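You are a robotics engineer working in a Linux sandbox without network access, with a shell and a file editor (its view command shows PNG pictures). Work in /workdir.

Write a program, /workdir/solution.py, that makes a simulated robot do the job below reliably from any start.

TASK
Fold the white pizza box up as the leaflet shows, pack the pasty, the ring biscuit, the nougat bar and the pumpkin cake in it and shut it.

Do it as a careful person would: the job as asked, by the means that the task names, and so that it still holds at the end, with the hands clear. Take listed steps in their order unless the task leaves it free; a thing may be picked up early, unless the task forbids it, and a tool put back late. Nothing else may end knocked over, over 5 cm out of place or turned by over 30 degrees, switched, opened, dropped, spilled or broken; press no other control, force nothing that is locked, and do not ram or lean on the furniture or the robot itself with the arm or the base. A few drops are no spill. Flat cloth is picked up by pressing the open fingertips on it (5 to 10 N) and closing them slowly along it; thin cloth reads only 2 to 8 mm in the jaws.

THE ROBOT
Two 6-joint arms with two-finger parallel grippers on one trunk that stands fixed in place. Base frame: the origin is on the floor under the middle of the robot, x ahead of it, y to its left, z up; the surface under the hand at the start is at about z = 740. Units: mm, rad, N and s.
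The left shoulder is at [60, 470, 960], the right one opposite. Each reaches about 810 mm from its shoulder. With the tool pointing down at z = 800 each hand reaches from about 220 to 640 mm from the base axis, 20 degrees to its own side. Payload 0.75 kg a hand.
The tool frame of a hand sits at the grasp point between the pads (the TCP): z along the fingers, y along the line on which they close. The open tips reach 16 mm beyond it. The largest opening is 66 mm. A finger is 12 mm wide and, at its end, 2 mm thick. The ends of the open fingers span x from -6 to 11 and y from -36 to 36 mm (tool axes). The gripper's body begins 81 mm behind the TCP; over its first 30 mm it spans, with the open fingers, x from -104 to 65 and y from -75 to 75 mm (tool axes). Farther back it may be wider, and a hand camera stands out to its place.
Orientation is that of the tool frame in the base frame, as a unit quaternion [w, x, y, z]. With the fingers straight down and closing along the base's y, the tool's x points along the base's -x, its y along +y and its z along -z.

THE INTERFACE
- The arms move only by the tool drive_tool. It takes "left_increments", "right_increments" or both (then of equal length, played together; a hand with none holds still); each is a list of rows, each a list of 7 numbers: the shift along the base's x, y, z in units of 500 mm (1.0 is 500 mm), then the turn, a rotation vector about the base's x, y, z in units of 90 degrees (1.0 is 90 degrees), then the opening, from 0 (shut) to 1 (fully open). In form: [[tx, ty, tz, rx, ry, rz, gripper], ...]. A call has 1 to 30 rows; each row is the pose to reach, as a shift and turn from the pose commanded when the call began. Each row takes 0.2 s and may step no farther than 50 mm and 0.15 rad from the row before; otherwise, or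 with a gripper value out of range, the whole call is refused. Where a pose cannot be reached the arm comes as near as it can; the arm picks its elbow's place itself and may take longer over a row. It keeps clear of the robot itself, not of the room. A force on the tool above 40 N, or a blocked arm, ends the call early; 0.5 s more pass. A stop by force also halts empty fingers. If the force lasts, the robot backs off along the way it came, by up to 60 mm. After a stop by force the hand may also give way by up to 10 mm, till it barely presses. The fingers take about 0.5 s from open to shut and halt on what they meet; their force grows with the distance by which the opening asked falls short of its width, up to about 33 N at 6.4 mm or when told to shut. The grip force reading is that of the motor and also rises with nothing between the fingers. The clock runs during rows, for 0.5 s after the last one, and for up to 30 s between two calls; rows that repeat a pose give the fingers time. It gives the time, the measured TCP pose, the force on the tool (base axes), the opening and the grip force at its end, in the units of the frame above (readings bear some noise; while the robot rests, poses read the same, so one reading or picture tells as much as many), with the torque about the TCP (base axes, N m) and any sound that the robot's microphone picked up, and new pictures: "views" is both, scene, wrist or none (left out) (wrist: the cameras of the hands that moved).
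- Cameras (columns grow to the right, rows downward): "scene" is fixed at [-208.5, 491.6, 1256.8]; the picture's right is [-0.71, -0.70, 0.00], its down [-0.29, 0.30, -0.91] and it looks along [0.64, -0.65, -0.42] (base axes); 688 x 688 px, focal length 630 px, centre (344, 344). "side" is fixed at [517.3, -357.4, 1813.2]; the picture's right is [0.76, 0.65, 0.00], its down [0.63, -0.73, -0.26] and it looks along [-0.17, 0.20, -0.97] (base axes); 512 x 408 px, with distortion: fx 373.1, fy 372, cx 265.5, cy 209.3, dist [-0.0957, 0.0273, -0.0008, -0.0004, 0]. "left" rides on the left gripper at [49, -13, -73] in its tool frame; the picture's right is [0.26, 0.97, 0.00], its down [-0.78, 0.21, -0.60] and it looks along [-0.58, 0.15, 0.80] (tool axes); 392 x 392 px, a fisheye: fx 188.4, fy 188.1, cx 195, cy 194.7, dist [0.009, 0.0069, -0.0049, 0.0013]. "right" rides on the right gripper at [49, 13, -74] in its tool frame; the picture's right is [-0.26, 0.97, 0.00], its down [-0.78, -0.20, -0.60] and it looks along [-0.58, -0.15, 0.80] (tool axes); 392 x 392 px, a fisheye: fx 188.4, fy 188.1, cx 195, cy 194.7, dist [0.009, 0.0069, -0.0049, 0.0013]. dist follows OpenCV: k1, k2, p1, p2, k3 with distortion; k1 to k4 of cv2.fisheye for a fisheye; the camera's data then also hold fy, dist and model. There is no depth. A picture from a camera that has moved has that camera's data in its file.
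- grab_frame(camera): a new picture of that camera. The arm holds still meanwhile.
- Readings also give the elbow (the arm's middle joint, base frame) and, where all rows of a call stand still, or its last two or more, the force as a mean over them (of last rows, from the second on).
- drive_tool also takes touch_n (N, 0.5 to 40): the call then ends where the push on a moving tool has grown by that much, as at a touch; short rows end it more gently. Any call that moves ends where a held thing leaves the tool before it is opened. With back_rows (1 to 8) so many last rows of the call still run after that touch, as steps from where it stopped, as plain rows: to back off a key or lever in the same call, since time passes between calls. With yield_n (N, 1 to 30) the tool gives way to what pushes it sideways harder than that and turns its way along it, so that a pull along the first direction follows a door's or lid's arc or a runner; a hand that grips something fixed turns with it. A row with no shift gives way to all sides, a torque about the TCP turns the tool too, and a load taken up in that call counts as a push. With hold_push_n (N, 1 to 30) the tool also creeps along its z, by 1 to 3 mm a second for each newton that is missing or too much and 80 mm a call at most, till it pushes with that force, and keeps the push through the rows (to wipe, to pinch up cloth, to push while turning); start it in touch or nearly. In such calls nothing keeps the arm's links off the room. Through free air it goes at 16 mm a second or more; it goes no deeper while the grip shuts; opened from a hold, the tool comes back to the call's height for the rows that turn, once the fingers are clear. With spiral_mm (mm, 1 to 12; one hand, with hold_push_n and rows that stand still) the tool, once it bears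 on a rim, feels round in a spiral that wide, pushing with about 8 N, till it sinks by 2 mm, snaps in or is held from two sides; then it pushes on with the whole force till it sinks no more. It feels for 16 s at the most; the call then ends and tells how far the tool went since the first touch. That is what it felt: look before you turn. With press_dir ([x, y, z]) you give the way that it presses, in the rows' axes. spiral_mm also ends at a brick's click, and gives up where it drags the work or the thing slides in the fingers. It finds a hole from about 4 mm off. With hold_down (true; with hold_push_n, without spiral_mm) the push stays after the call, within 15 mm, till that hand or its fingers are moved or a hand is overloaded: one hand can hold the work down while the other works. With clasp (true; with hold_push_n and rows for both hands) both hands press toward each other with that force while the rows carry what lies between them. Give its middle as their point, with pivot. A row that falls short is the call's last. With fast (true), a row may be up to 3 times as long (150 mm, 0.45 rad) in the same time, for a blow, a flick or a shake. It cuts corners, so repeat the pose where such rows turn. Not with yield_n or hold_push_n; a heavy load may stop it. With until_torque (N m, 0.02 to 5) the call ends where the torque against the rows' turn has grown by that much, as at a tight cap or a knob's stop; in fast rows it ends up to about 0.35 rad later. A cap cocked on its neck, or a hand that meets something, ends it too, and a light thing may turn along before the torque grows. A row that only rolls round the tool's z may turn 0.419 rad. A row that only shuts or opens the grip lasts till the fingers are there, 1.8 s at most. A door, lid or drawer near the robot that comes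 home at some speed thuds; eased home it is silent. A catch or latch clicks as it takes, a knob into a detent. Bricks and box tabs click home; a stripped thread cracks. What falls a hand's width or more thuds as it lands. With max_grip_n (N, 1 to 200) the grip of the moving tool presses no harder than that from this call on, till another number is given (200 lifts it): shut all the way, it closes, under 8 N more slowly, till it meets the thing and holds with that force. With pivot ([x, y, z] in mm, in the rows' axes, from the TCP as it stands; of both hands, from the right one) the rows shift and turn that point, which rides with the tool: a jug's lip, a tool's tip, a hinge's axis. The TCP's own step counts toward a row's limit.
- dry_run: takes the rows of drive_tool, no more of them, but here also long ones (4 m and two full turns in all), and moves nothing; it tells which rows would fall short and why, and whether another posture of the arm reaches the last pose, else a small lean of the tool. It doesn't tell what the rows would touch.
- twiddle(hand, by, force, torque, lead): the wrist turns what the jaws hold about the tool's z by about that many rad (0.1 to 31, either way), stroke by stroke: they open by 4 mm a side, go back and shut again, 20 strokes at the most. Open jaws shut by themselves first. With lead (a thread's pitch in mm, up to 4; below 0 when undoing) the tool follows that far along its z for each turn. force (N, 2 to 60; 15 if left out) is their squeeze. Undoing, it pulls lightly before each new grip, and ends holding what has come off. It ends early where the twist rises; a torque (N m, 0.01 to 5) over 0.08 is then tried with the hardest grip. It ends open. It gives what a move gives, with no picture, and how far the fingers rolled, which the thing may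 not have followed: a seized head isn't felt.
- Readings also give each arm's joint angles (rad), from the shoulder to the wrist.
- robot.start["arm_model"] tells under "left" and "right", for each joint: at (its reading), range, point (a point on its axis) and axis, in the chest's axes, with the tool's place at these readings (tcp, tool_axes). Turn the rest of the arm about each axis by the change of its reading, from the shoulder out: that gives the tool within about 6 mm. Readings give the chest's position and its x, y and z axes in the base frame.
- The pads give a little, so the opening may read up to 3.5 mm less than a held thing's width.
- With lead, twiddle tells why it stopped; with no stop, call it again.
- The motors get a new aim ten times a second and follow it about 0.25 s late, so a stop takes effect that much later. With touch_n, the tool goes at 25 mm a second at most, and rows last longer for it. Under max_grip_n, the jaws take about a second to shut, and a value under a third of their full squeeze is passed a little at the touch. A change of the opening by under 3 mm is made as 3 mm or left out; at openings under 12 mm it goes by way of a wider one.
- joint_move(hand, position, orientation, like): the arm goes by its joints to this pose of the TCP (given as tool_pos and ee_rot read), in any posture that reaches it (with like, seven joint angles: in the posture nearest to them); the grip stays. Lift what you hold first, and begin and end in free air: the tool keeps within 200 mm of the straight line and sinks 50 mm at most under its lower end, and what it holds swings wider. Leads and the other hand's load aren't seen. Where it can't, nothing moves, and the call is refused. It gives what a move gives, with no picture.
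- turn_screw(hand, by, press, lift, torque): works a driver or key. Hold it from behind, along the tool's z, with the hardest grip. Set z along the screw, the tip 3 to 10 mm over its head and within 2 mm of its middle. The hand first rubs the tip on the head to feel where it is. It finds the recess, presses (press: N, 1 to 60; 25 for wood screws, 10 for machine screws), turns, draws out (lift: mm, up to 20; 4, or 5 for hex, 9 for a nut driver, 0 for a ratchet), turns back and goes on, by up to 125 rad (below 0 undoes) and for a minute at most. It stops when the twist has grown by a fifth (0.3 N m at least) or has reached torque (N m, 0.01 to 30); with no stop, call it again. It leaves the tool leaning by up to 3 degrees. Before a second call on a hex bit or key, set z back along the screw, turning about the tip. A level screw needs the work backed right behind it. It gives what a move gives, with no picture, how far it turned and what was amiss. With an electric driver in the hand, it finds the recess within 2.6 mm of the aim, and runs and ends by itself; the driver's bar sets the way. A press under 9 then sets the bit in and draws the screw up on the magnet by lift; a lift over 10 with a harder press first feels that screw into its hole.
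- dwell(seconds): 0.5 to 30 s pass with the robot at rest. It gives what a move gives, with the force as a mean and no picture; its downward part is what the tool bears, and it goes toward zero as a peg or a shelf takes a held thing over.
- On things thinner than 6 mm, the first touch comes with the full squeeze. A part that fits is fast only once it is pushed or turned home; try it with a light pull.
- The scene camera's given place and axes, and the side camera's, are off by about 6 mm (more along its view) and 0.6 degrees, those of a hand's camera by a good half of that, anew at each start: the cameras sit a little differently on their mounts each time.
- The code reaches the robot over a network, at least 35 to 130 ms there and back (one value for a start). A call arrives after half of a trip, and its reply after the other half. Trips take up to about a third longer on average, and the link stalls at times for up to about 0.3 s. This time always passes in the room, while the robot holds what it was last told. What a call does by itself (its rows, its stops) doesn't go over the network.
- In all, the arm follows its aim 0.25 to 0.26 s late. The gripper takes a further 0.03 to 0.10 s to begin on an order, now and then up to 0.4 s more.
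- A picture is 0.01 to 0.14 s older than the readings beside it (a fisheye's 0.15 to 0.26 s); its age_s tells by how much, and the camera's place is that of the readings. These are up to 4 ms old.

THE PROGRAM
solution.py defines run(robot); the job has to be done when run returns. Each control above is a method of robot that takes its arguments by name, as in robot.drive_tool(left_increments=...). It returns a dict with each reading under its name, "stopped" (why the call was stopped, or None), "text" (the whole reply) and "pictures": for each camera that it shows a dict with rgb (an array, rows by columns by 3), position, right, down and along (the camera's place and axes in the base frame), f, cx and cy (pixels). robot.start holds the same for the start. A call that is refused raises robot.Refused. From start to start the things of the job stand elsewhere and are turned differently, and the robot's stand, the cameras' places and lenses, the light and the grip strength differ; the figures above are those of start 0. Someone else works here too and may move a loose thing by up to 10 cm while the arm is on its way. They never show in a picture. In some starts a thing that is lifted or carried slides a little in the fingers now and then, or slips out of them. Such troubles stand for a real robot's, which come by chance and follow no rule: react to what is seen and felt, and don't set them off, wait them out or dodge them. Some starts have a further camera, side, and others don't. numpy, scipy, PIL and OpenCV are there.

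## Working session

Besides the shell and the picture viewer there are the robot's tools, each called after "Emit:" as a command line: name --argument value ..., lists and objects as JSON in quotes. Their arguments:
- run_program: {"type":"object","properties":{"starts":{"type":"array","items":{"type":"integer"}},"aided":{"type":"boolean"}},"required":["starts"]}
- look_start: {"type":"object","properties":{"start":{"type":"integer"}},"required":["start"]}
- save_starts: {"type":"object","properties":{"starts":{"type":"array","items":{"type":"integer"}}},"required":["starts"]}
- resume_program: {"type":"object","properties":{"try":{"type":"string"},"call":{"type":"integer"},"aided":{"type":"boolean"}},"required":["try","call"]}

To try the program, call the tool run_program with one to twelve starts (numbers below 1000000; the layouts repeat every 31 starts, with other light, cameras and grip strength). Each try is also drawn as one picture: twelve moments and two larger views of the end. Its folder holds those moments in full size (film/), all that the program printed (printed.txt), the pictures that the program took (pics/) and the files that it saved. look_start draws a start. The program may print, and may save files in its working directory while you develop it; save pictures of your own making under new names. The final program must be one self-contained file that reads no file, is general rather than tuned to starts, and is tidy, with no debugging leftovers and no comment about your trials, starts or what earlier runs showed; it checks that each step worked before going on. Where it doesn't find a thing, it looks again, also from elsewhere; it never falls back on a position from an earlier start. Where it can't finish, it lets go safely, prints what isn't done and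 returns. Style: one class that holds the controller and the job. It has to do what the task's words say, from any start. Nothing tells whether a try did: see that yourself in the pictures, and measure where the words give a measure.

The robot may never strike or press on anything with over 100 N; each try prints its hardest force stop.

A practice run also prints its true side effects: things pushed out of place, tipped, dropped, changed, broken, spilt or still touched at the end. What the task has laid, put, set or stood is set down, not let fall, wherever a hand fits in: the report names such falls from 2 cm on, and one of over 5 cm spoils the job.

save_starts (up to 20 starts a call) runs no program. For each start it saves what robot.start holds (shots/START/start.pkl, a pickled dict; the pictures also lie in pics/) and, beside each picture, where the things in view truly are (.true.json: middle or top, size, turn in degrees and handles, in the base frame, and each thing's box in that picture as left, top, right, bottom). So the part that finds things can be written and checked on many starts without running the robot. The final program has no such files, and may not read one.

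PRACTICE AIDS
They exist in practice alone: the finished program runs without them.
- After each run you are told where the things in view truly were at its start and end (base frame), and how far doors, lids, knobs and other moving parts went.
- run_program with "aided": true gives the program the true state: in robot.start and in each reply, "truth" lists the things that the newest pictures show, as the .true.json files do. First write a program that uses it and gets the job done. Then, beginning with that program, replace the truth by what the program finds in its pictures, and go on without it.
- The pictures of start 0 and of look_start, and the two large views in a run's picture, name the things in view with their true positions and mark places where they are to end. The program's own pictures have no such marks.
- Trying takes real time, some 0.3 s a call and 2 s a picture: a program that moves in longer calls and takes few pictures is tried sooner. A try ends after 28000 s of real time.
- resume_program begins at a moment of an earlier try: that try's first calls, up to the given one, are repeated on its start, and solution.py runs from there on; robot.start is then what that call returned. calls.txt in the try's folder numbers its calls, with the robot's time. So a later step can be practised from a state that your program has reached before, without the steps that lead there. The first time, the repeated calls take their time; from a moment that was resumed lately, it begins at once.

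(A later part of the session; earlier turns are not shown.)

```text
truly, at the end (base frame, mm): white pizza box middle [402.0, -198.0, 741.0], turned -177.0 degrees; pasty middle [438.0, -238.0, 753.0], turned 92.0 degrees; white pizza box inside top [402.0, -200.0, 742.0], turned -177.0 degrees; ring biscuit middle [374.0, -163.0, 751.0], turned 56.0 degrees; nougat bar middle [369.0, -240.0, 751.0], turned 92.0 degrees; pumpkin cake middle [439.0, -159.0, 752.0], turned 93.0 degrees; white pizza box back wall middle [407.0, -295.0, 767.0], turned to 87.8 degrees (shut 90.0, open 0.0); white pizza box lid middle [403.0, -204.0, 794.0], turned to 91.0 degrees (shut 90.0, open 0.0); white pizza box right back ear middle [343.0, -293.0, 767.0], turned to 90.7 degrees (shut 90.0, open 0.0); white pizza box left back ear middle [470.0, -287.0, 767.0], turned to 92.7 degrees (shut 90.0, open 0.0); white pizza box left lid wing middle [488.0, -196.0, 774.0], turned to 93.9 degrees (shut 90.0, open 0.0); white pizza box right lid wing middle [315.0, -204.0, 774.0], turned to 90.0 degrees (shut 90.0, open 0.0); white pizza box left side middle [494.0, -194.0, 767.0], turned to 89.5 degrees (shut 90.0, open 0.0); white pizza box right side middle [311.0, -202.0, 767.0], turned to 89.4 degrees (shut 90.0, open 0.0); white pizza box wall top middle [398.0, -105.0, 792.0], turned to 89.3 degrees (shut 90.0, open 0.0); white pizza box lid flap middle [398.0, -112.0, 774.0], turned to 88.6 degrees (shut 90.0, open 0.0)
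truly, parts that move: white pizza box right front ear turns from 90 (shut) to 0 (open) degrees: -0 at the start, -5.8 to 150.9 on the way, 89.6 at the end; white pizza box right side turns from 90 (shut) to 0 (open) degrees: 0 at the start, 0 to 138.7 on the way, 89.4 at the end; white pizza box front wall turns from 90 (shut) to 0 (open) degrees: -0 at the start, -0.1 to 90.5 on the way, 89.4 at the end; white pizza box wall top turns from 90 (shut) to 0 (open) degrees: -0 at the start, -0 to 146.7 on the way, 89.3 at the end; white pizza box inner wall turns from 90 (shut) to 0 (open) degrees: 0 at the start, 0 to 107.6 on the way, 89.9 at the end; white pizza box right back ear turns from 90 (shut) to 0 (open) degrees: 0 at the start, -5.8 to 155.8 on the way, 90.7 at the end; white pizza box left front ear turns from 90 (shut) to 0 (open) degrees: -0 at the start, -13 to 149 on the way, 89.6 at the end; white pizza box back wall turns from 90 (shut) to 0 (open) degrees: -0 at the start, -2.7 to 90.8 on the way, 87.8 at the end

start 399: the program ran to its end; ended at 2174 s after 949 calls; force stops 1, the hardest at 47 N; side effects: none; picture: runs/099_start399/film.png
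truly, at the start (base frame, mm): white pizza box middle [398.0, -210.0, 741.0], turned 165.0 degrees; pasty middle [694.0, 153.0, 754.0], turned -101.0 degrees; white pizza box inside top [398.0, -212.0, 742.0], turned 165.0 degrees; ring biscuit middle [623.0, 184.0, 753.0], turned -105.0 degrees; nougat bar middle [553.0, 184.0, 753.0], turned -108.0 degrees; pumpkin cake middle [499.0, 208.0, 754.0], turned -103.0 degrees; white pizza box right front ear middle [318.0, -62.0, 741.0], turned to -0.0 degrees (shut 90.0, open 0.0); white pizza box right side middle [286.0, -180.0, 741.0], turned to 0.0 degrees (shut 90.0, open 0.0); white pizza box front wall middle [430.0, -93.0, 741.0], turned to -0.0 degrees (shut 90.0, open 0.0); white pizza box wall top middle [437.0, -66.0, 741.0], turned to -0.0 degrees (shut 90.0, open 0.0); white pizza box inner wall middle [445.0, -40.0, 741.0], turned to -0.0 degrees (shut 90.0, open 0.0); white pizza box right back ear middle [255.0, -296.0, 741.0], turned to 0.0 degrees (shut 90.0, open 0.0); white pizza box left front ear middle [543.0, -123.0, 741.0], turned to -0.0 degrees (shut 90.0, open 0.0); white pizza box left side middle [511.0, -241.0, 741.0], turned to 0.0 degrees (shut 90.0, open 0.0); white pizza box back wall middle [367.0, -327.0, 741.0], turned to -0.0 degrees (shut 90.0, open 0.0); white pizza box left back ear middle [479.0, -357.0, 741.0], turned to 0.0 degrees (shut 90.0, open 0.0)
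truly, at the end (base frame, mm): white pizza box middle [399.0, -194.0, 741.0], turned -176.0 degrees; pasty middle [436.0, -230.0, 752.0], turned -85.0 degrees; white pizza box inside top [400.0, -196.0, 742.0], turned -176.0 degrees; ring biscuit middle [370.0, -158.0, 751.0], turned -132.0 degrees; nougat bar middle [367.0, -237.0, 751.0], turned -87.0 degrees; pumpkin cake middle [433.0, -156.0, 752.0], turned -87.0 degrees; white pizza box back wall middle [405.0, -291.0, 767.0], turned to 87.8 degrees (shut 90.0, open 0.0); white pizza box lid middle [400.0, -200.0, 794.0], turned to 91.0 degrees (shut 90.0, open 0.0); white pizza box right back ear middle [342.0, -291.0, 767.0], turned to 89.7 degrees (shut 90.0, open 0.0); white pizza box left back ear middle [469.0, -282.0, 767.0], turned to 92.3 degrees (shut 90.0, open 0.0); white pizza box left lid wing middle [485.0, -191.0, 774.0], turned to 94.7 degrees (shut 90.0, open 0.0); white pizza box right lid wing middle [312.0, -202.0, 774.0], turned to 89.7 degrees (shut 90.0, open 0.0); white pizza box left side middle [491.0, -189.0, 767.0], turned to 89.5 degrees (shut 90.0, open 0.0); white pizza box right side middle [308.0, -200.0, 767.0], turned to 89.5 degrees (shut 90.0, open 0.0); white pizza box wall top middle [394.0, -101.0, 792.0], turned to 89.0 degrees (shut 90.0, open 0.0); white pizza box lid flap middle [394.0, -109.0, 775.0], turned to 88.6 degrees (shut 90.0, open 0.0)
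truly, parts that move: white pizza box right front ear turns from 90 (shut) to 0 (open) degrees: -0 at the start, -1.9 to 150.2 on the way, 89.6 at the end; white pizza box right side turns from 90 (shut) to 0 (open) degrees: 0 at the start, 0 to 136.5 on the way, 89.5 at the end; white pizza box front wall turns from 90 (shut) to 0 (open) degrees: -0 at the start, -0.1 to 90.6 on the way, 89.4 at the end; white pizza box wall top turns from 90 (shut) to 0 (open) degrees: -0 at the start, -0 to 152.4 on the way, 89 at the end; white pizza box inner wall turns from 90 (shut) to 0 (open) degrees: -0 at the start, -0 to 105.4 on the way, 90.2 at the end; white pizza box right back ear turns from 90 (shut) to 0 (open) degrees: 0 at the start, -1.9 to 151.4 on the way, 89.7 at the end; white pizza box left front ear turns from 90 (shut) to 0 (open) degrees: -0 at the start, -9.6 to 148.9 on the way, 89.6 at the end; white pizza box left side turns from 90 (shut) to 0 (open) degrees: 0 at the start, 0 to 140.5 on the way, 89.5 at the end

start 400: the program ran to its end; ended at 2234 s after 974 calls; force stops 1, the hardest at 40 N; side effects: none; picture: runs/099_start400/film.png
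truly, at the start (base frame, mm): white pizza box middle [397.0, -226.0, 741.0], turned -155.0 degrees; pasty middle [579.0, 139.0, 754.0], turned -117.0 degrees; white pizza box inside top [397.0, -228.0, 742.0], turned -155.0 degrees; ring biscuit middle [519.0, 189.0, 753.0], turned -121.0 degrees; nougat bar middle [452.0, 208.0, 753.0], turned -124.0 degrees; pumpkin cake middle [407.0, 247.0, 754.0], turned -119.0 degrees; white pizza box wall top middle [332.0, -92.0, 741.0], turned to -0.0 degrees (shut 90.0, open 0.0); white pizza box front wall middle [345.0, -117.0, 741.0], turned to -0.0 degrees (shut 90.0, open 0.0); white pizza box inner wall middle [321.0, -67.0, 741.0], turned to 0.0 degrees (shut 90.0, open 0.0); white pizza box left front ear middle [449.0, -66.0, 741.0], turned to -0.0 degrees (shut 90.0, open 0.0); white pizza box right front ear middle [239.0, -166.0, 741.0], turned to -0.0 degrees (shut 90.0, open 0.0); white pizza box left side middle [502.0, -176.0, 741.0], turned to 0.0 degrees (shut 90.0, open 0.0); white pizza box right side middle [291.0, -277.0, 741.0], turned to 0.0 degrees (shut 90.0, open 0.0); white pizza box back wall middle [449.0, -336.0, 741.0], turned to -0.0 degrees (shut 90.0, open 0.0); baking sheet middle [494.0, 190.0, 744.0], turned -121.0 degrees; white pizza box left back ear middle [553.0, -285.0, 741.0], turned to 0.0 degrees (shut 90.0, open 0.0)
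truly, at the end (base frame, mm): white pizza box middle [404.0, -191.0, 741.0], turned -175.0 degrees; pasty middle [422.0, -229.0, 753.0], turned -87.0 degrees; white pizza box inside top [404.0, -192.0, 742.0], turned -175.0 degrees; ring biscuit middle [374.0, -155.0, 751.0], turned -166.0 degrees; nougat bar middle [372.0, -235.0, 751.0], turned -85.0 degrees; pumpkin cake middle [437.0, -153.0, 752.0], turned -85.0 degrees; white pizza box back wall middle [411.0, -287.0, 767.0], turned to 87.8 degrees (shut 90.0, open 0.0); white pizza box lid middle [404.0, -197.0, 793.0], turned to 91.2 degrees (shut 90.0, open 0.0); white pizza box right back ear middle [347.0, -287.0, 767.0], turned to 92.4 degrees (shut 90.0, open 0.0); white pizza box left back ear middle [475.0, -276.0, 767.0], turned to 92.9 degrees (shut 90.0, open 0.0); white pizza box right lid wing middle [317.0, -200.0, 773.0], turned to 89.4 degrees (shut 90.0, open 0.0); white pizza box left lid wing middle [489.0, -186.0, 773.0], turned to 94.6 degrees (shut 90.0, open 0.0); white pizza box right side middle [312.0, -198.0, 767.0], turned to 89.5 degrees (shut 90.0, open 0.0); white pizza box left side middle [495.0, -183.0, 767.0], turned to 89.5 degrees (shut 90.0, open 0.0); white pizza box wall top middle [396.0, -98.0, 792.0], turned to 88.5 degrees (shut 90.0, open 0.0); white pizza box lid flap middle [397.0, -105.0, 774.0], turned to 88.4 degrees (shut 90.0, open 0.0)
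truly, parts that move: white pizza box wall top turns from 90 (shut) to 0 (open) degrees: -0 at the start, -0 to 147.2 on the way, 88.5 at the end; white pizza box front wall turns from 90 (shut) to 0 (open) degrees: -0 at the start, -0 to 90.5 on the way, 89.4 at the end; white pizza box inner wall turns from 90 (shut) to 0 (open) degrees: 0 at the start, -0.1 to 106.7 on the way, 90.7 at the end; white pizza box left front ear turns from 90 (shut) to 0 (open) degrees: -0 at the start, -2.6 to 145.6 on the way, 89.6 at the end; white pizza box right front ear turns from 90 (shut) to 0 (open) degrees: -0 at the start, -6.9 to 150.5 on the way, 89.6 at the end; white pizza box left side turns from 90 (shut) to 0 (open) degrees: 0 at the start, 0 to 137.1 on the way, 89.5 at the end; white pizza box right side turns from 90 (shut) to 0 (open) degrees: 0 at the start, 0 to 139.8 on the way, 89.5 at the end; white pizza box back wall turns from 90 (shut) to 0 (open) degrees: -0 at the start, -2.6 to 90.8 on the way, 87.8 at the end

start 401: the program ran to its end; ended at 2402 s after 1084 calls; force stops 1, the hardest at 43 N; side effects: none; picture: runs/099_start401/film.png
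truly, at the start (base frame, mm): white pizza box middle [461.0, -162.0, 741.0], turned -160.0 degrees; pasty middle [575.0, 190.0, 754.0], turned 125.0 degrees; white pizza box inside top [461.0, -164.0, 742.0], turned -160.0 degrees; ring biscuit middle [647.0, 220.0, 753.0], turned 121.0 degrees; nougat bar middle [696.0, 270.0, 753.0], turned 118.0 degrees; pumpkin cake middle [751.0, 292.0, 754.0], turned 123.0 degrees; white pizza box right front ear middle [310.0, -87.0, 741.0], turned to -0.0 degrees (shut 90.0, open 0.0); white pizza box right side middle [351.0, -202.0, 741.0], turned to 0.0 degrees (shut 90.0, open 0.0); white pizza box front wall middle [420.0, -48.0, 741.0], turned to -0.0 degrees (shut 90.0, open 0.0); white pizza box wall top middle [411.0, -22.0, 741.0], turned to -0.0 degrees (shut 90.0, open 0.0); white pizza box inner wall middle [401.0, 4.0, 741.0], turned to 0.0 degrees (shut 90.0, open 0.0); white pizza box right back ear middle [391.0, -315.0, 741.0], turned to 0.0 degrees (shut 90.0, open 0.0); white pizza box back wall middle [501.0, -276.0, 741.0], turned to -0.0 degrees (shut 90.0, open 0.0); white pizza box left front ear middle [529.0, -9.0, 741.0], turned to -0.0 degrees (shut 90.0, open 0.0); white pizza box left side middle [571.0, -123.0, 741.0], turned to 0.0 degrees (shut 90.0, open 0.0); baking sheet middle [659.0, 242.0, 744.0], turned 121.0 degrees
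truly, at the end (base frame, mm): white pizza box middle [409.0, -186.0, 741.0], turned -180.0 degrees; pasty middle [443.0, -223.0, 753.0], turned 90.0 degrees; white pizza box inside top [409.0, -188.0, 742.0], turned -180.0 degrees; ring biscuit middle [382.0, -149.0, 751.0], turned 90.0 degrees; nougat bar middle [372.0, -225.0, 751.0], turned 90.0 degrees; pumpkin cake middle [446.0, -148.0, 752.0], turned 90.0 degrees; white pizza box back wall middle [409.0, -283.0, 767.0], turned to 87.8 degrees (shut 90.0, open 0.0); white pizza box right back ear middle [346.0, -279.0, 767.0], turned to 91.6 degrees (shut 90.0, open 0.0); white pizza box lid middle [409.0, -192.0, 793.0], turned to 91.2 degrees (shut 90.0, open 0.0); white pizza box left back ear middle [473.0, -277.0, 767.0], turned to 93.0 degrees (shut 90.0, open 0.0); white pizza box right lid wing middle [322.0, -189.0, 773.0], turned to 89.4 degrees (shut 90.0, open 0.0); white pizza box left lid wing middle [494.0, -188.0, 773.0], turned to 96.0 degrees (shut 90.0, open 0.0); white pizza box right side middle [318.0, -187.0, 767.0], turned to 89.5 degrees (shut 90.0, open 0.0); white pizza box left side middle [501.0, -186.0, 767.0], turned to 89.5 degrees (shut 90.0, open 0.0); white pizza box wall top middle [409.0, -93.0, 792.0], turned to 87.7 degrees (shut 90.0, open 0.0); white pizza box lid flap middle [409.0, -100.0, 774.0], turned to 88.5 degrees (shut 90.0, open 0.0)
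truly, parts that move: white pizza box right front ear turns from 90 (shut) to 0 (open) degrees: -0 at the start, -0.1 to 149.9 on the way, 89.6 at the end; white pizza box right side turns from 90 (shut) to 0 (open) degrees: 0 at the start, 0 to 135.4 on the way, 89.5 at the end; white pizza box front wall turns from 90 (shut) to 0 (open) degrees: -0 at the start, -0.2 to 90.5 on the way, 89.4 at the end; white pizza box wall top turns from 90 (shut) to 0 (open) degrees: -0 at the start, -0 to 148.9 on the way, 87.7 at the end; white pizza box inner wall turns from 90 (shut) to 0 (open) degrees: 0 at the start, 0 to 106.9 on the way, 91.5 at the end; white pizza box right back ear turns from 90 (shut) to 0 (open) degrees: 0 at the start, -0.1 to 154.9 on the way, 91.6 at the end; white pizza box back wall turns from 90 (shut) to 0 (open) degrees: -0 at the start, -2.7 to 90.9 on the way, 87.8 at the end; white pizza box left front ear turns from 90 (shut) to 0 (open) degrees: -0 at the start, -10.3 to 147.7 on the way, 89.6 at the end

start 379: the program ran to its end; ended at 2096 s after 913 calls; force stops 1, the hardest at 44 N; side effects: none; picture: runs/099_start379/film.png
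truly, at the start (base frame, mm): white pizza box middle [332.0, -183.0, 741.0], turned 167.0 degrees; pasty middle [558.0, 190.0, 754.0], turned 9.0 degrees; white pizza box inside top [332.0, -185.0, 742.0], turned 167.0 degrees; ring biscuit middle [552.0, 112.0, 753.0], turned 5.0 degrees; nougat bar middle [576.0, 46.0, 753.0], turned 2.0 degrees; pumpkin cake middle [571.0, -12.0, 754.0], turned 7.0 degrees; white pizza box left side middle [446.0, -209.0, 741.0], turned to 0.0 degrees (shut 90.0, open 0.0); white pizza box back wall middle [305.0, -301.0, 741.0], turned to -0.0 degrees (shut 90.0, open 0.0); white pizza box front wall middle [359.0, -65.0, 741.0], turned to -0.0 degrees (shut 90.0, open 0.0); white pizza box left back ear middle [419.0, -326.0, 741.0], turned to 0.0 degrees (shut 90.0, open 0.0); white pizza box right side middle [219.0, -157.0, 741.0], turned to -0.0 degrees (shut 90.0, open 0.0); white pizza box left front ear middle [473.0, -90.0, 741.0], turned to -0.0 degrees (shut 90.0, open 0.0); white pizza box wall top middle [365.0, -38.0, 741.0], turned to -0.0 degrees (shut 90.0, open 0.0); white pizza box inner wall middle [372.0, -11.0, 741.0], turned to -0.0 degrees (shut 90.0, open 0.0); white pizza box right back ear middle [192.0, -275.0, 741.0], turned to 0.0 degrees (shut 90.0, open 0.0); white pizza box right front ear middle [246.0, -38.0, 741.0], turned to -0.0 degrees (shut 90.0, open 0.0)
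truly, at the end (base frame, mm): white pizza box middle [320.0, -82.0, 741.0], turned -165.0 degrees; pasty middle [363.0, -109.0, 753.0], turned -76.0 degrees; white pizza box inside top [320.0, -83.0, 742.0], turned -165.0 degrees; ring biscuit middle [284.0, -51.0, 751.0], turned -30.0 degrees; nougat bar middle [296.0, -127.0, 751.0], turned -76.0 degrees; pumpkin cake middle [345.0, -37.0, 752.0], turned -76.0 degrees; white pizza box back wall middle [344.0, -175.0, 767.0], turned to 87.8 degrees (shut 90.0, open 0.0); white pizza box right back ear middle [281.0, -187.0, 767.0], turned to 90.3 degrees (shut 90.0, open 0.0); white pizza box left back ear middle [404.0, -154.0, 767.0], turned to 92.7 degrees (shut 90.0, open 0.0); white pizza box lid middle [321.0, -87.0, 793.0], turned to 91.5 degrees (shut 90.0, open 0.0); white pizza box right lid wing middle [236.0, -106.0, 773.0], turned to 89.9 degrees (shut 90.0, open 0.0); white pizza box left lid wing middle [403.0, -62.0, 773.0], turned to 94.0 degrees (shut 90.0, open 0.0); white pizza box right side middle [231.0, -105.0, 767.0], turned to 89.5 degrees (shut 90.0, open 0.0); white pizza box left side middle [408.0, -59.0, 767.0], turned to 89.5 degrees (shut 90.0, open 0.0); white pizza box wall top middle [296.0, 9.0, 792.0], turned to 89.8 degrees (shut 90.0, open 0.0); white pizza box lid flap middle [298.0, 2.0, 773.0], turned to 88.2 degrees (shut 90.0, open 0.0)
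truly, parts that move: white pizza box left side turns from 90 (shut) to 0 (open) degrees: 0 at the start, 0 to 138.3 on the way, 89.5 at the end; white pizza box back wall turns from 90 (shut) to 0 (open) degrees: -0 at the start, -2.7 to 90.9 on the way, 87.8 at the end; white pizza box front wall turns from 90 (shut) to 0 (open) degrees: -0 at the start, -0.1 to 90.8 on the way, 89.4 at the end; white pizza box left back ear turns from 90 (shut) to 0 (open) degrees: 0 at the start, -5 to 172 on the way, 92.7 at the end; white pizza box right side turns from 90 (shut) to 0 (open) degrees: -0 at the start, -0 to 138.5 on the way, 89.5 at the end; white pizza box left front ear turns from 90 (shut) to 0 (open) degrees: -0 at the start, -5.1 to 145.6 on the way, 89.6 at the end; white pizza box wall top turns from 90 (shut) to 0 (open) degrees: -0 at the start, -0 to 148.9 on the way, 89.8 at the end; white pizza box inner wall turns from 90 (shut) to 0 (open) degrees: -0 at the start, -0 to 106.5 on the way, 89.3 at the end

start 377: the program ran to its end; ended at 2583 s after 1103 calls; force stops 0; side effects: bake sheet was pushed out of place; picture: runs/099_start377/film.png
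truly, at the start (base frame, mm): white pizza box middle [442.0, -278.0, 741.0], turned 165.0 degrees; pasty middle [562.0, 67.0, 754.0], turned -94.0 degrees; white pizza box inside top [442.0, -279.0, 742.0], turned 165.0 degrees; ring biscuit middle [488.0, 89.0, 753.0], turned -98.0 degrees; nougat bar middle [418.0, 81.0, 753.0], turned -101.0 degrees; pumpkin cake middle [362.0, 98.0, 754.0], turned -96.0 degrees; baking sheet middle [464.0, 80.0, 744.0], turned -98.0 degrees; white pizza box right front ear middle [361.0, -130.0, 741.0], turned to -0.0 degrees (shut 90.0, open 0.0); white pizza box right side middle [329.0, -248.0, 741.0], turned to 0.0 degrees (shut 90.0, open 0.0); white pizza box front wall middle [473.0, -161.0, 741.0], turned to -0.0 degrees (shut 90.0, open 0.0); white pizza box wall top middle [480.0, -134.0, 741.0], turned to -0.0 degrees (shut 90.0, open 0.0); white pizza box inner wall middle [487.0, -107.0, 741.0], turned to 0.0 degrees (shut 90.0, open 0.0); white pizza box right back ear middle [299.0, -365.0, 741.0], turned to 0.0 degrees (shut 90.0, open 0.0); white pizza box left front ear middle [586.0, -190.0, 741.0], turned to -0.0 degrees (shut 90.0, open 0.0); white pizza box back wall middle [411.0, -395.0, 741.0], turned to -0.0 degrees (shut 90.0, open 0.0); white pizza box left side middle [555.0, -308.0, 741.0], turned to 0.0 degrees (shut 90.0, open 0.0)
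truly, at the end (base frame, mm): white pizza box middle [400.0, -226.0, 741.0], turned -179.0 degrees; pasty middle [435.0, -263.0, 753.0], turned -88.0 degrees; white pizza box inside top [400.0, -228.0, 742.0], turned -179.0 degrees; ring biscuit middle [373.0, -188.0, 751.0], turned -157.0 degrees; nougat bar middle [365.0, -267.0, 751.0], turned -89.0 degrees; pumpkin cake middle [436.0, -187.0, 752.0], turned -88.0 degrees; white pizza box back wall middle [402.0, -323.0, 767.0], turned to 87.9 degrees (shut 90.0, open 0.0); white pizza box lid middle [400.0, -232.0, 793.0], turned to 91.3 degrees (shut 90.0, open 0.0); white pizza box right back ear middle [338.0, -319.0, 767.0], turned to 91.5 degrees (shut 90.0, open 0.0); white pizza box left back ear middle [466.0, -316.0, 767.0], turned to 93.0 degrees (shut 90.0, open 0.0); white pizza box right lid wing middle [313.0, -230.0, 773.0], turned to 89.5 degrees (shut 90.0, open 0.0); white pizza box left lid wing middle [486.0, -227.0, 773.0], turned to 93.6 degrees (shut 90.0, open 0.0); white pizza box right side middle [309.0, -228.0, 767.0], turned to 89.5 degrees (shut 90.0, open 0.0); white pizza box left side middle [492.0, -224.0, 767.0], turned to 89.5 degrees (shut 90.0, open 0.0); white pizza box wall top middle [399.0, -133.0, 792.0], turned to 89.7 degrees (shut 90.0, open 0.0); white pizza box lid flap middle [399.0, -140.0, 773.0], turned to 88.4 degrees (shut 90.0, open 0.0)
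truly, parts that move: white pizza box right front ear turns from 90 (shut) to 0 (open) degrees: -0 at the start, -0.1 to 149.3 on the way, 89.6 at the end; white pizza box right side turns from 90 (shut) to 0 (open) degrees: 0 at the start, 0 to 135.4 on the way, 89.5 at the end; white pizza box front wall turns from 90 (shut) to 0 (open) degrees: -0 at the start, -0.1 to 90.5 on the way, 89.4 at the end; white pizza box wall top turns from 90 (shut) to 0 (open) degrees: -0 at the start, -0 to 144.2 on the way, 89.7 at the end; white pizza box inner wall turns from 90 (shut) to 0 (open) degrees: 0 at the start, -0.2 to 105.9 on the way, 89.5 at the end; white pizza box right back ear turns from 90 (shut) to 0 (open) degrees: 0 at the start, -0.1 to 154.7 on the way, 91.5 at the end; white pizza box left front ear turns from 90 (shut) to 0 (open) degrees: -0 at the start, -6.3 to 145.9 on the way, 89.6 at the end; white pizza box back wall turns from 90 (shut) to 0 (open) degrees: -0 at the start, -2.7 to 90.8 on the way, 87.9 at the end

start 380: the program ran to its end; ended at 2257 s after 1000 calls; force stops 1, the hardest at 40 N; side effects: none; picture: runs/099_start380/film.png
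truly, at the start (base frame, mm): white pizza box middle [334.0, -201.0, 741.0], turned 165.0 degrees; pasty middle [378.0, 140.0, 754.0], turned -159.0 degrees; white pizza box inside top [333.0, -203.0, 742.0], turned 165.0 degrees; ring biscuit middle [368.0, 217.0, 753.0], turned -163.0 degrees; nougat bar middle [331.0, 277.0, 753.0], turned -166.0 degrees; pumpkin cake middle [324.0, 336.0, 754.0], turned -161.0 degrees; white pizza box wall top middle [372.0, -57.0, 741.0], turned to -0.0 degrees (shut 90.0, open 0.0); white pizza box front wall middle [365.0, -84.0, 741.0], turned to -0.0 degrees (shut 90.0, open 0.0); white pizza box inner wall middle [379.0, -30.0, 741.0], turned to 0.0 degrees (shut 90.0, open 0.0); white pizza box right front ear middle [252.0, -54.0, 741.0], turned to -0.0 degrees (shut 90.0, open 0.0); white pizza box left front ear middle [477.0, -113.0, 741.0], turned to -0.0 degrees (shut 90.0, open 0.0); white pizza box right side middle [221.0, -172.0, 741.0], turned to 0.0 degrees (shut 90.0, open 0.0); white pizza box left side middle [447.0, -231.0, 741.0], turned to 0.0 degrees (shut 90.0, open 0.0); baking sheet middle [350.0, 235.0, 744.0], turned -163.0 degrees; white pizza box back wall middle [303.0, -318.0, 741.0], turned to -0.0 degrees (shut 90.0, open 0.0); white pizza box right back ear middle [191.0, -288.0, 741.0], turned to 0.0 degrees (shut 90.0, open 0.0)
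truly, at the end (base frame, mm): white pizza box middle [333.0, -74.0, 741.0], turned -170.0 degrees; pasty middle [373.0, -107.0, 753.0], turned -80.0 degrees; white pizza box inside top [333.0, -75.0, 742.0], turned -170.0 degrees; ring biscuit middle [300.0, -41.0, 751.0], turned 157.0 degrees; nougat bar middle [305.0, -118.0, 751.0], turned -80.0 degrees; pumpkin cake middle [363.0, -30.0, 752.0], turned -80.0 degrees; white pizza box back wall middle [349.0, -169.0, 767.0], turned to 87.8 degrees (shut 90.0, open 0.0); white pizza box lid middle [334.0, -80.0, 793.0], turned to 91.3 degrees (shut 90.0, open 0.0); white pizza box left back ear middle [411.0, -153.0, 767.0], turned to 92.9 degrees (shut 90.0, open 0.0); white pizza box right back ear middle [285.0, -175.0, 767.0], turned to 92.2 degrees (shut 90.0, open 0.0); baking sheet middle [350.0, 235.0, 744.0], turned -163.0 degrees; white pizza box left lid wing middle [417.0, -62.0, 773.0], turned to 95.4 degrees (shut 90.0, open 0.0); white pizza box right lid wing middle [247.0, -91.0, 773.0], turned to 90.3 degrees (shut 90.0, open 0.0); white pizza box left side middle [423.0, -58.0, 767.0], turned to 89.5 degrees (shut 90.0, open 0.0); white pizza box right side middle [242.0, -89.0, 767.0], turned to 89.5 degrees (shut 90.0, open 0.0); white pizza box wall top middle [317.0, 18.0, 792.0], turned to 86.3 degrees (shut 90.0, open 0.0)
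truly, parts that move: white pizza box wall top turns from 90 (shut) to 0 (open) degrees: -0 at the start, -0 to 144.1 on the way, 86.3 at the end; white pizza box front wall turns from 90 (shut) to 0 (open) degrees: -0 at the start, -0.1 to 90.8 on the way, 89.5 at the end; white pizza box inner wall turns from 90 (shut) to 0 (open) degrees: 0 at the start, 0 to 107.3 on the way, 92.9 at the end; white pizza box right front ear turns from 90 (shut) to 0 (open) degrees: -0 at the start, -3.8 to 150.7 on the way, 89.6 at the end; white pizza box left front ear turns from 90 (shut) to 0 (open) degrees: -0 at the start, -14 to 148.8 on the way, 89.6 at the end; white pizza box right side turns from 90 (shut) to 0 (open) degrees: 0 at the start, 0 to 137.9 on the way, 89.5 at the end; white pizza box left side turns from 90 (shut) to 0 (open) degrees: 0 at the start, 0 to 142.7 on the way, 89.5 at the end; white pizza box back wall turns from 90 (shut) to 0 (open) degrees: -0 at the start, -2.8 to 90.9 on the way, 87.8 at the end
```

```bash
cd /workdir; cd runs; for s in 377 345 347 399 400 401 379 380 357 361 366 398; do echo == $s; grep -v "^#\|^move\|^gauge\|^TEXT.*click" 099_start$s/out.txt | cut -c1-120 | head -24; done
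```

```text
== 377
poor 0.59
spot 762 past 150 0.5 [  53.  -267.1] -48
tray [-50. -20.] [359.6 166.8] 84 [442.0, 193.0] -109.0
tray [-120.  -20.] [400.8  57.7] 92 [340.0, 18.0] -132.0
tray [ 80. -60.] [396.  42.] 84 [526.0, 101.0] -152.0
tray [-50.  10.] [404.6  45.6] 86 [386.0, 53.0] -159.0
tray [120. -60.] [396.  42.] 84 [441.0, 25.0] -163.0
tray [-70.  60.] [396.  42.] 84 [381.0, 66.0] -168.0
tray [120. -60.] [396.  42.] 84 [423.0, 32.0] -172.0
again 985 the tray does not go back to its place
loc 992 [-1.4  3.   0.1] 0.79 P58>38 K26>24 L-2>1
tray [-90.  50.] [396.  42.] 84 [388.0, 58.0] -176.0
tray [120. -60.] [396.  42.] 84 [413.0, 39.0] -178.0
tray [-20.  50.] [396.  42.] 84 [395.0, 72.0] -180.0
tray [ 20. -50.] [396.  42.] 84 [403.0, 48.0] -180.0
loc 1103 [-0.3  0.4 -0. ] 0.88 P88>54 L91>93
== 345
STOP 372 row 15 (right hand): F at 40 N 
again 372 the right hand was held up
poor 0.59
poor 0.62
loc 740 [ 1.2  2.1 -0.1] 0.70 Lb99>96 Rb91>85 Lw100>99 Rw94>106 P60>59
spot 788 past 150 1.1 [-5.2  3.2] 14
tray [-20.  50.] [426.2 210.4] 174 [420.0, 199.0] -93.0
spot 802 past 150 1.1 [-6.1  3.7] 18
tray [-20.  20.] [464.  86.] 174 [459.0, 97.0] -93.0
loc 966 [-0.4  0.6  0.1] 0.91 P89>55 L91>93
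== 347
STOP 443 row 2 (right hand): F at 40 N 
again 443 the right hand was held up
STOP 466 row 2 (right hand): F at 40 N 
again 466 the right hand was held up
loc 987 [-0.5 -0.1 -0.1] 0.90 P89>56 L91>92
== 399
STOP 419 row 1 (right hand): F at 47 N 
again 419 the right hand was held up
tray [0. 0.] [493.  238.8] 166 [494.0, 230.0] -105.0
tray [0. 0.] [600. 186.] 166 [598.0, 189.0] -104.0
loc 949 [0.1 1.  0.1] 0.95 P89>56 L91>92
== 400
STOP 410 row 15 (right hand): F at 40 N 
again 410 the right hand was held up
loc 603 [ 1.  -0.  -0.3] 0.86 Lw10>3
tray [0. 0.] [470.8 206.2] 148 [471.0, 205.0] -121.0
spot 881 past 150 1.2 [-8.4  2.9] 19
tray [  0. -20.] [496. 190.] 148 [490.0, 193.0] -121.0
loc 974 [-0.4  0.9  0.1] 0.90 P88>55 L91>93
== 401
STOP 109 row 2 (right hand): F at 43 N 
again 109 the right hand was held up
loc 792 [-1.6 -0.   0.5] 0.81 Rw92>101
poor 0.60
loc 849 [ 0.4  1.3 -0. ] 0.71 Lb101>98 Rb91>90 Lw97>96 Rw92>110 P57>59
tray [ 0. -0.] [534.3 271. ] 30 [538.0, 272.0] 121.0
tray [ 0. -0.] [660. 238.] 30 [649.0, 250.0] 121.0
loc 1084 [-1.  -0.2  0.1] 0.89 P88>53 L91>93
== 379
STOP 371 row 2 (right hand): F at 44 N 
again 371 the right hand was held up
tray [ 0. -0.] [485.  179.1] 96 [476.0, 174.0] 8.0
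tray [10. -0.] [576.  94.] 96 [562.0, 106.0] 8.0
loc 913 [-0.3  0.9  0.3] 0.96 P88>53 L92>93
== 380
STOP 471 row 18 (right hand): F at 40 N 
again 471 the right hand was held up
loc 1000 [1.  0.9 0.1] 0.94 P88>54 L91>93
== 357
tray [-0. -0.] [491.  238.5] 168 [499.0, 248.0] 80.0
tray [  0. -10.] [536. 218.] 168 [533.0, 219.0] 80.0
loc 968 [-0.5  0.2  0. ] 0.89 P88>54 L92>93
== 361
spot 794 past 28 1.1 [-7.7  2.5] 15
again 903 the lid sprang open
loc 952 [-0.1 -0.1  0.1] 0.85 P89>55 L91>93
== 366
loc 112 [-3.5 -0.2  0.2] 0.84 Rs71>75
loc 597 [ 1.7 -0.2 -0.3] 0.94 Lw12>20
spot 853 past 28 0.2 [ 30.3 105.3] 26
loc 923 [-0.   0.2  0.2] 0.89 P88>54 L91>93
== 398
loc 555 [ 1.5 -0.2 -0.2] 0.91 Lw12>25
loc 891 [0.  0.4 0.1] 0.94 P89>56 L91>93
```

```bash
cd /workdir; ls; ls dev; wc -l dev/p_*.py; cat solution.py; ls runs | tail -20
```

```text
dev
pics
runs
shots
solution.py
start0
__pycache__
base.py
build.sh
cam.py
ctl.py
exp.py
f.sh
fake.py
final.py
foods.pkl
geo.py
har.py
id_004_start1.pkl
id_004_start4.pkl
kin.py
l1.png
lay.py
m1.png
m2.png
m3.png
maps.pkl
mont.py
o.sh
old_job.py
ops.py
ov.py
p_ctl.py
p_geo.py
p_job.py
p_plan.py
p_see.py
packer.py
show.py
summ.py
t1.py
t10.py
t11.py
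t12.py
t13.py
t14.py
t15.py
t16.py
t17.py
t18.py
t19.py
t2.py
t20.py
t21.py
t22.py
t23.py
t24.py
t25.py
t26.py
t27.py
t28.py
t29.py
t3.py
t30.py
t31.py
t32.py
t33.py
t34.py
t35.py
t36.py
t37.py
t38.py
t39.py
t4.py
t5.py
t6.py
t7.py
t8.py
t9.py
v.png
v.py
vis.py
   220 dev/p_ctl.py
   824 dev/p_geo.py
   568 dev/p_job.py
   114 dev/p_plan.py
   246 dev/p_see.py
  1972 total
import sys; sys.path.insert(0,'/workdir/dev')
from har import *
@main
def run(robot):
    c=Dev(robot); c.attempt(lambda: c.look_round(c.calibrate())); c.gauge(); c.mark('cal'); c.go()
098_start356
098_start357
098_start359
098_start360
098_start361
098_start362
098_start364
098_start366
099_start345
099_start347
099_start357
099_start361
099_start366
099_start377
099_start379
099_start380
099_start398
099_start399
099_start400
099_start401
```

```bash
cd /workdir/dev; grep -n "def \|^class " p_see.py p_plan.py p_job.py | head -250
```

```text
p_see.py:4:    def picture(self, name):
p_see.py:8:    def view(self, name, picture):
p_see.py:19:    def search_box(self, views):
p_see.py:32:    def adjust(self, sights):
p_see.py:40:        def residuals(x):
p_see.py:54:    def viewpoints(self, hand):
p_see.py:78:    def sight(self, hand, picture, q):
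p_see.py:86:    def calibrate(self):
p_see.py:114:    def find_box(self):
p_see.py:122:    def look_round(self, views):
p_see.py:128:    def seek_tray(self, views):
p_see.py:142:    def look_down(self, hand, spots, turns=(0, 90, 180, -90)):
p_see.py:163:    def expect(self, name, angle, doubt):
p_see.py:166:    def distrust(self):
p_see.py:170:    def height(self):
p_see.py:174:    def locate(self, focus, beyond=None):
p_see.py:200:    def check_box(self, hand):
p_see.py:208:    def look_at_tray(self):
p_see.py:222:    def spot(self, name, views, middle, reach):
p_see.py:231:    def find_foods(self, names):
p_see.py:241:    def find_packed(self, name, views):
p_plan.py:4:    def off_tray(self, points):
p_plan.py:8:    def off_leaflet(self, points):
p_plan.py:13:    def room_for_box(self, boxes, overhang):
p_plan.py:21:    def room_for_hand(self, hand, boxes, poses):
p_plan.py:31:    def handy(self, hand, poses):
p_plan.py:35:    def best_way(self, hand, box, ways):
p_plan.py:46:    def room_here(self, work, overhang=0):
p_plan.py:51:    def better_place(self, work, overhang=0):
p_plan.py:75:    def prospect(self, work, overhang=0):
p_plan.py:80:    def make_room(self, *focus, overhang=0, **work):
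p_plan.py:93:    def slide(self, way, wall, turn):
p_plan.py:97:            def at(box, z=0):
p_plan.py:108:            def at(box, z=0):
p_job.py:4:    def land(self, hand, at, opening, force, high=75):
p_job.py:13:    def leave(self, hand, at, high=75):
p_job.py:18:    def work(self, at, way, force=PRESS, grip=15, pace=1.0, onward=False):
p_job.py:27:    def ease(self, at, way):
p_job.py:31:    def on_box(self, poses, *fixed, **options):
p_job.py:35:    def stroke(self, name, at, length, inside, squeeze, peak, slips=0):
p_job.py:52:        def span(lean):
p_job.py:71:    def pry(self):
p_job.py:107:    def sweep(self, name, at, length, inside, peak, hold):
p_job.py:120:    def fold(self, name, length, peak, least, hold=0, squeeze=5):
p_job.py:145:    def nudge(self, name):
p_job.py:155:    def swing_ear(self, name, way):
p_job.py:183:    def roll_over(self):
p_job.py:191:        def holding(lean, angle, inside=start):
p_job.py:228:    def click(self, cage):
p_job.py:243:    def lock_front(self):
p_job.py:252:    def raise_back(self):
p_job.py:285:    def plan_grasp(self, name):
p_job.py:304:    def within_reach(self, T):
p_job.py:307:    def slide_tray(self, target):
p_job.py:312:        def wrong_turn(spot):
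p_job.py:331:    def draw_tray(self, angles=(0, 15, 30, 45, 60), least=30):
p_job.py:342:    def approach(self, name):
p_job.py:365:    def pick_up(self, name, take, lay):
p_job.py:377:    def set_down(self, T):
p_job.py:390:    def pack(self, name):
p_job.py:418:    def bring_near(self):
p_job.py:428:    def put_tray_back(self):
p_job.py:446:    def gape(self):
p_job.py:452:    def tuck_flap(self, behind):
p_job.py:457:        def lower(gape):
p_job.py:478:    def shut(self):
p_job.py:510:    def steps(self):
p_job.py:535:    def attempt(self, step):
p_job.py:549:    def run(self):
```

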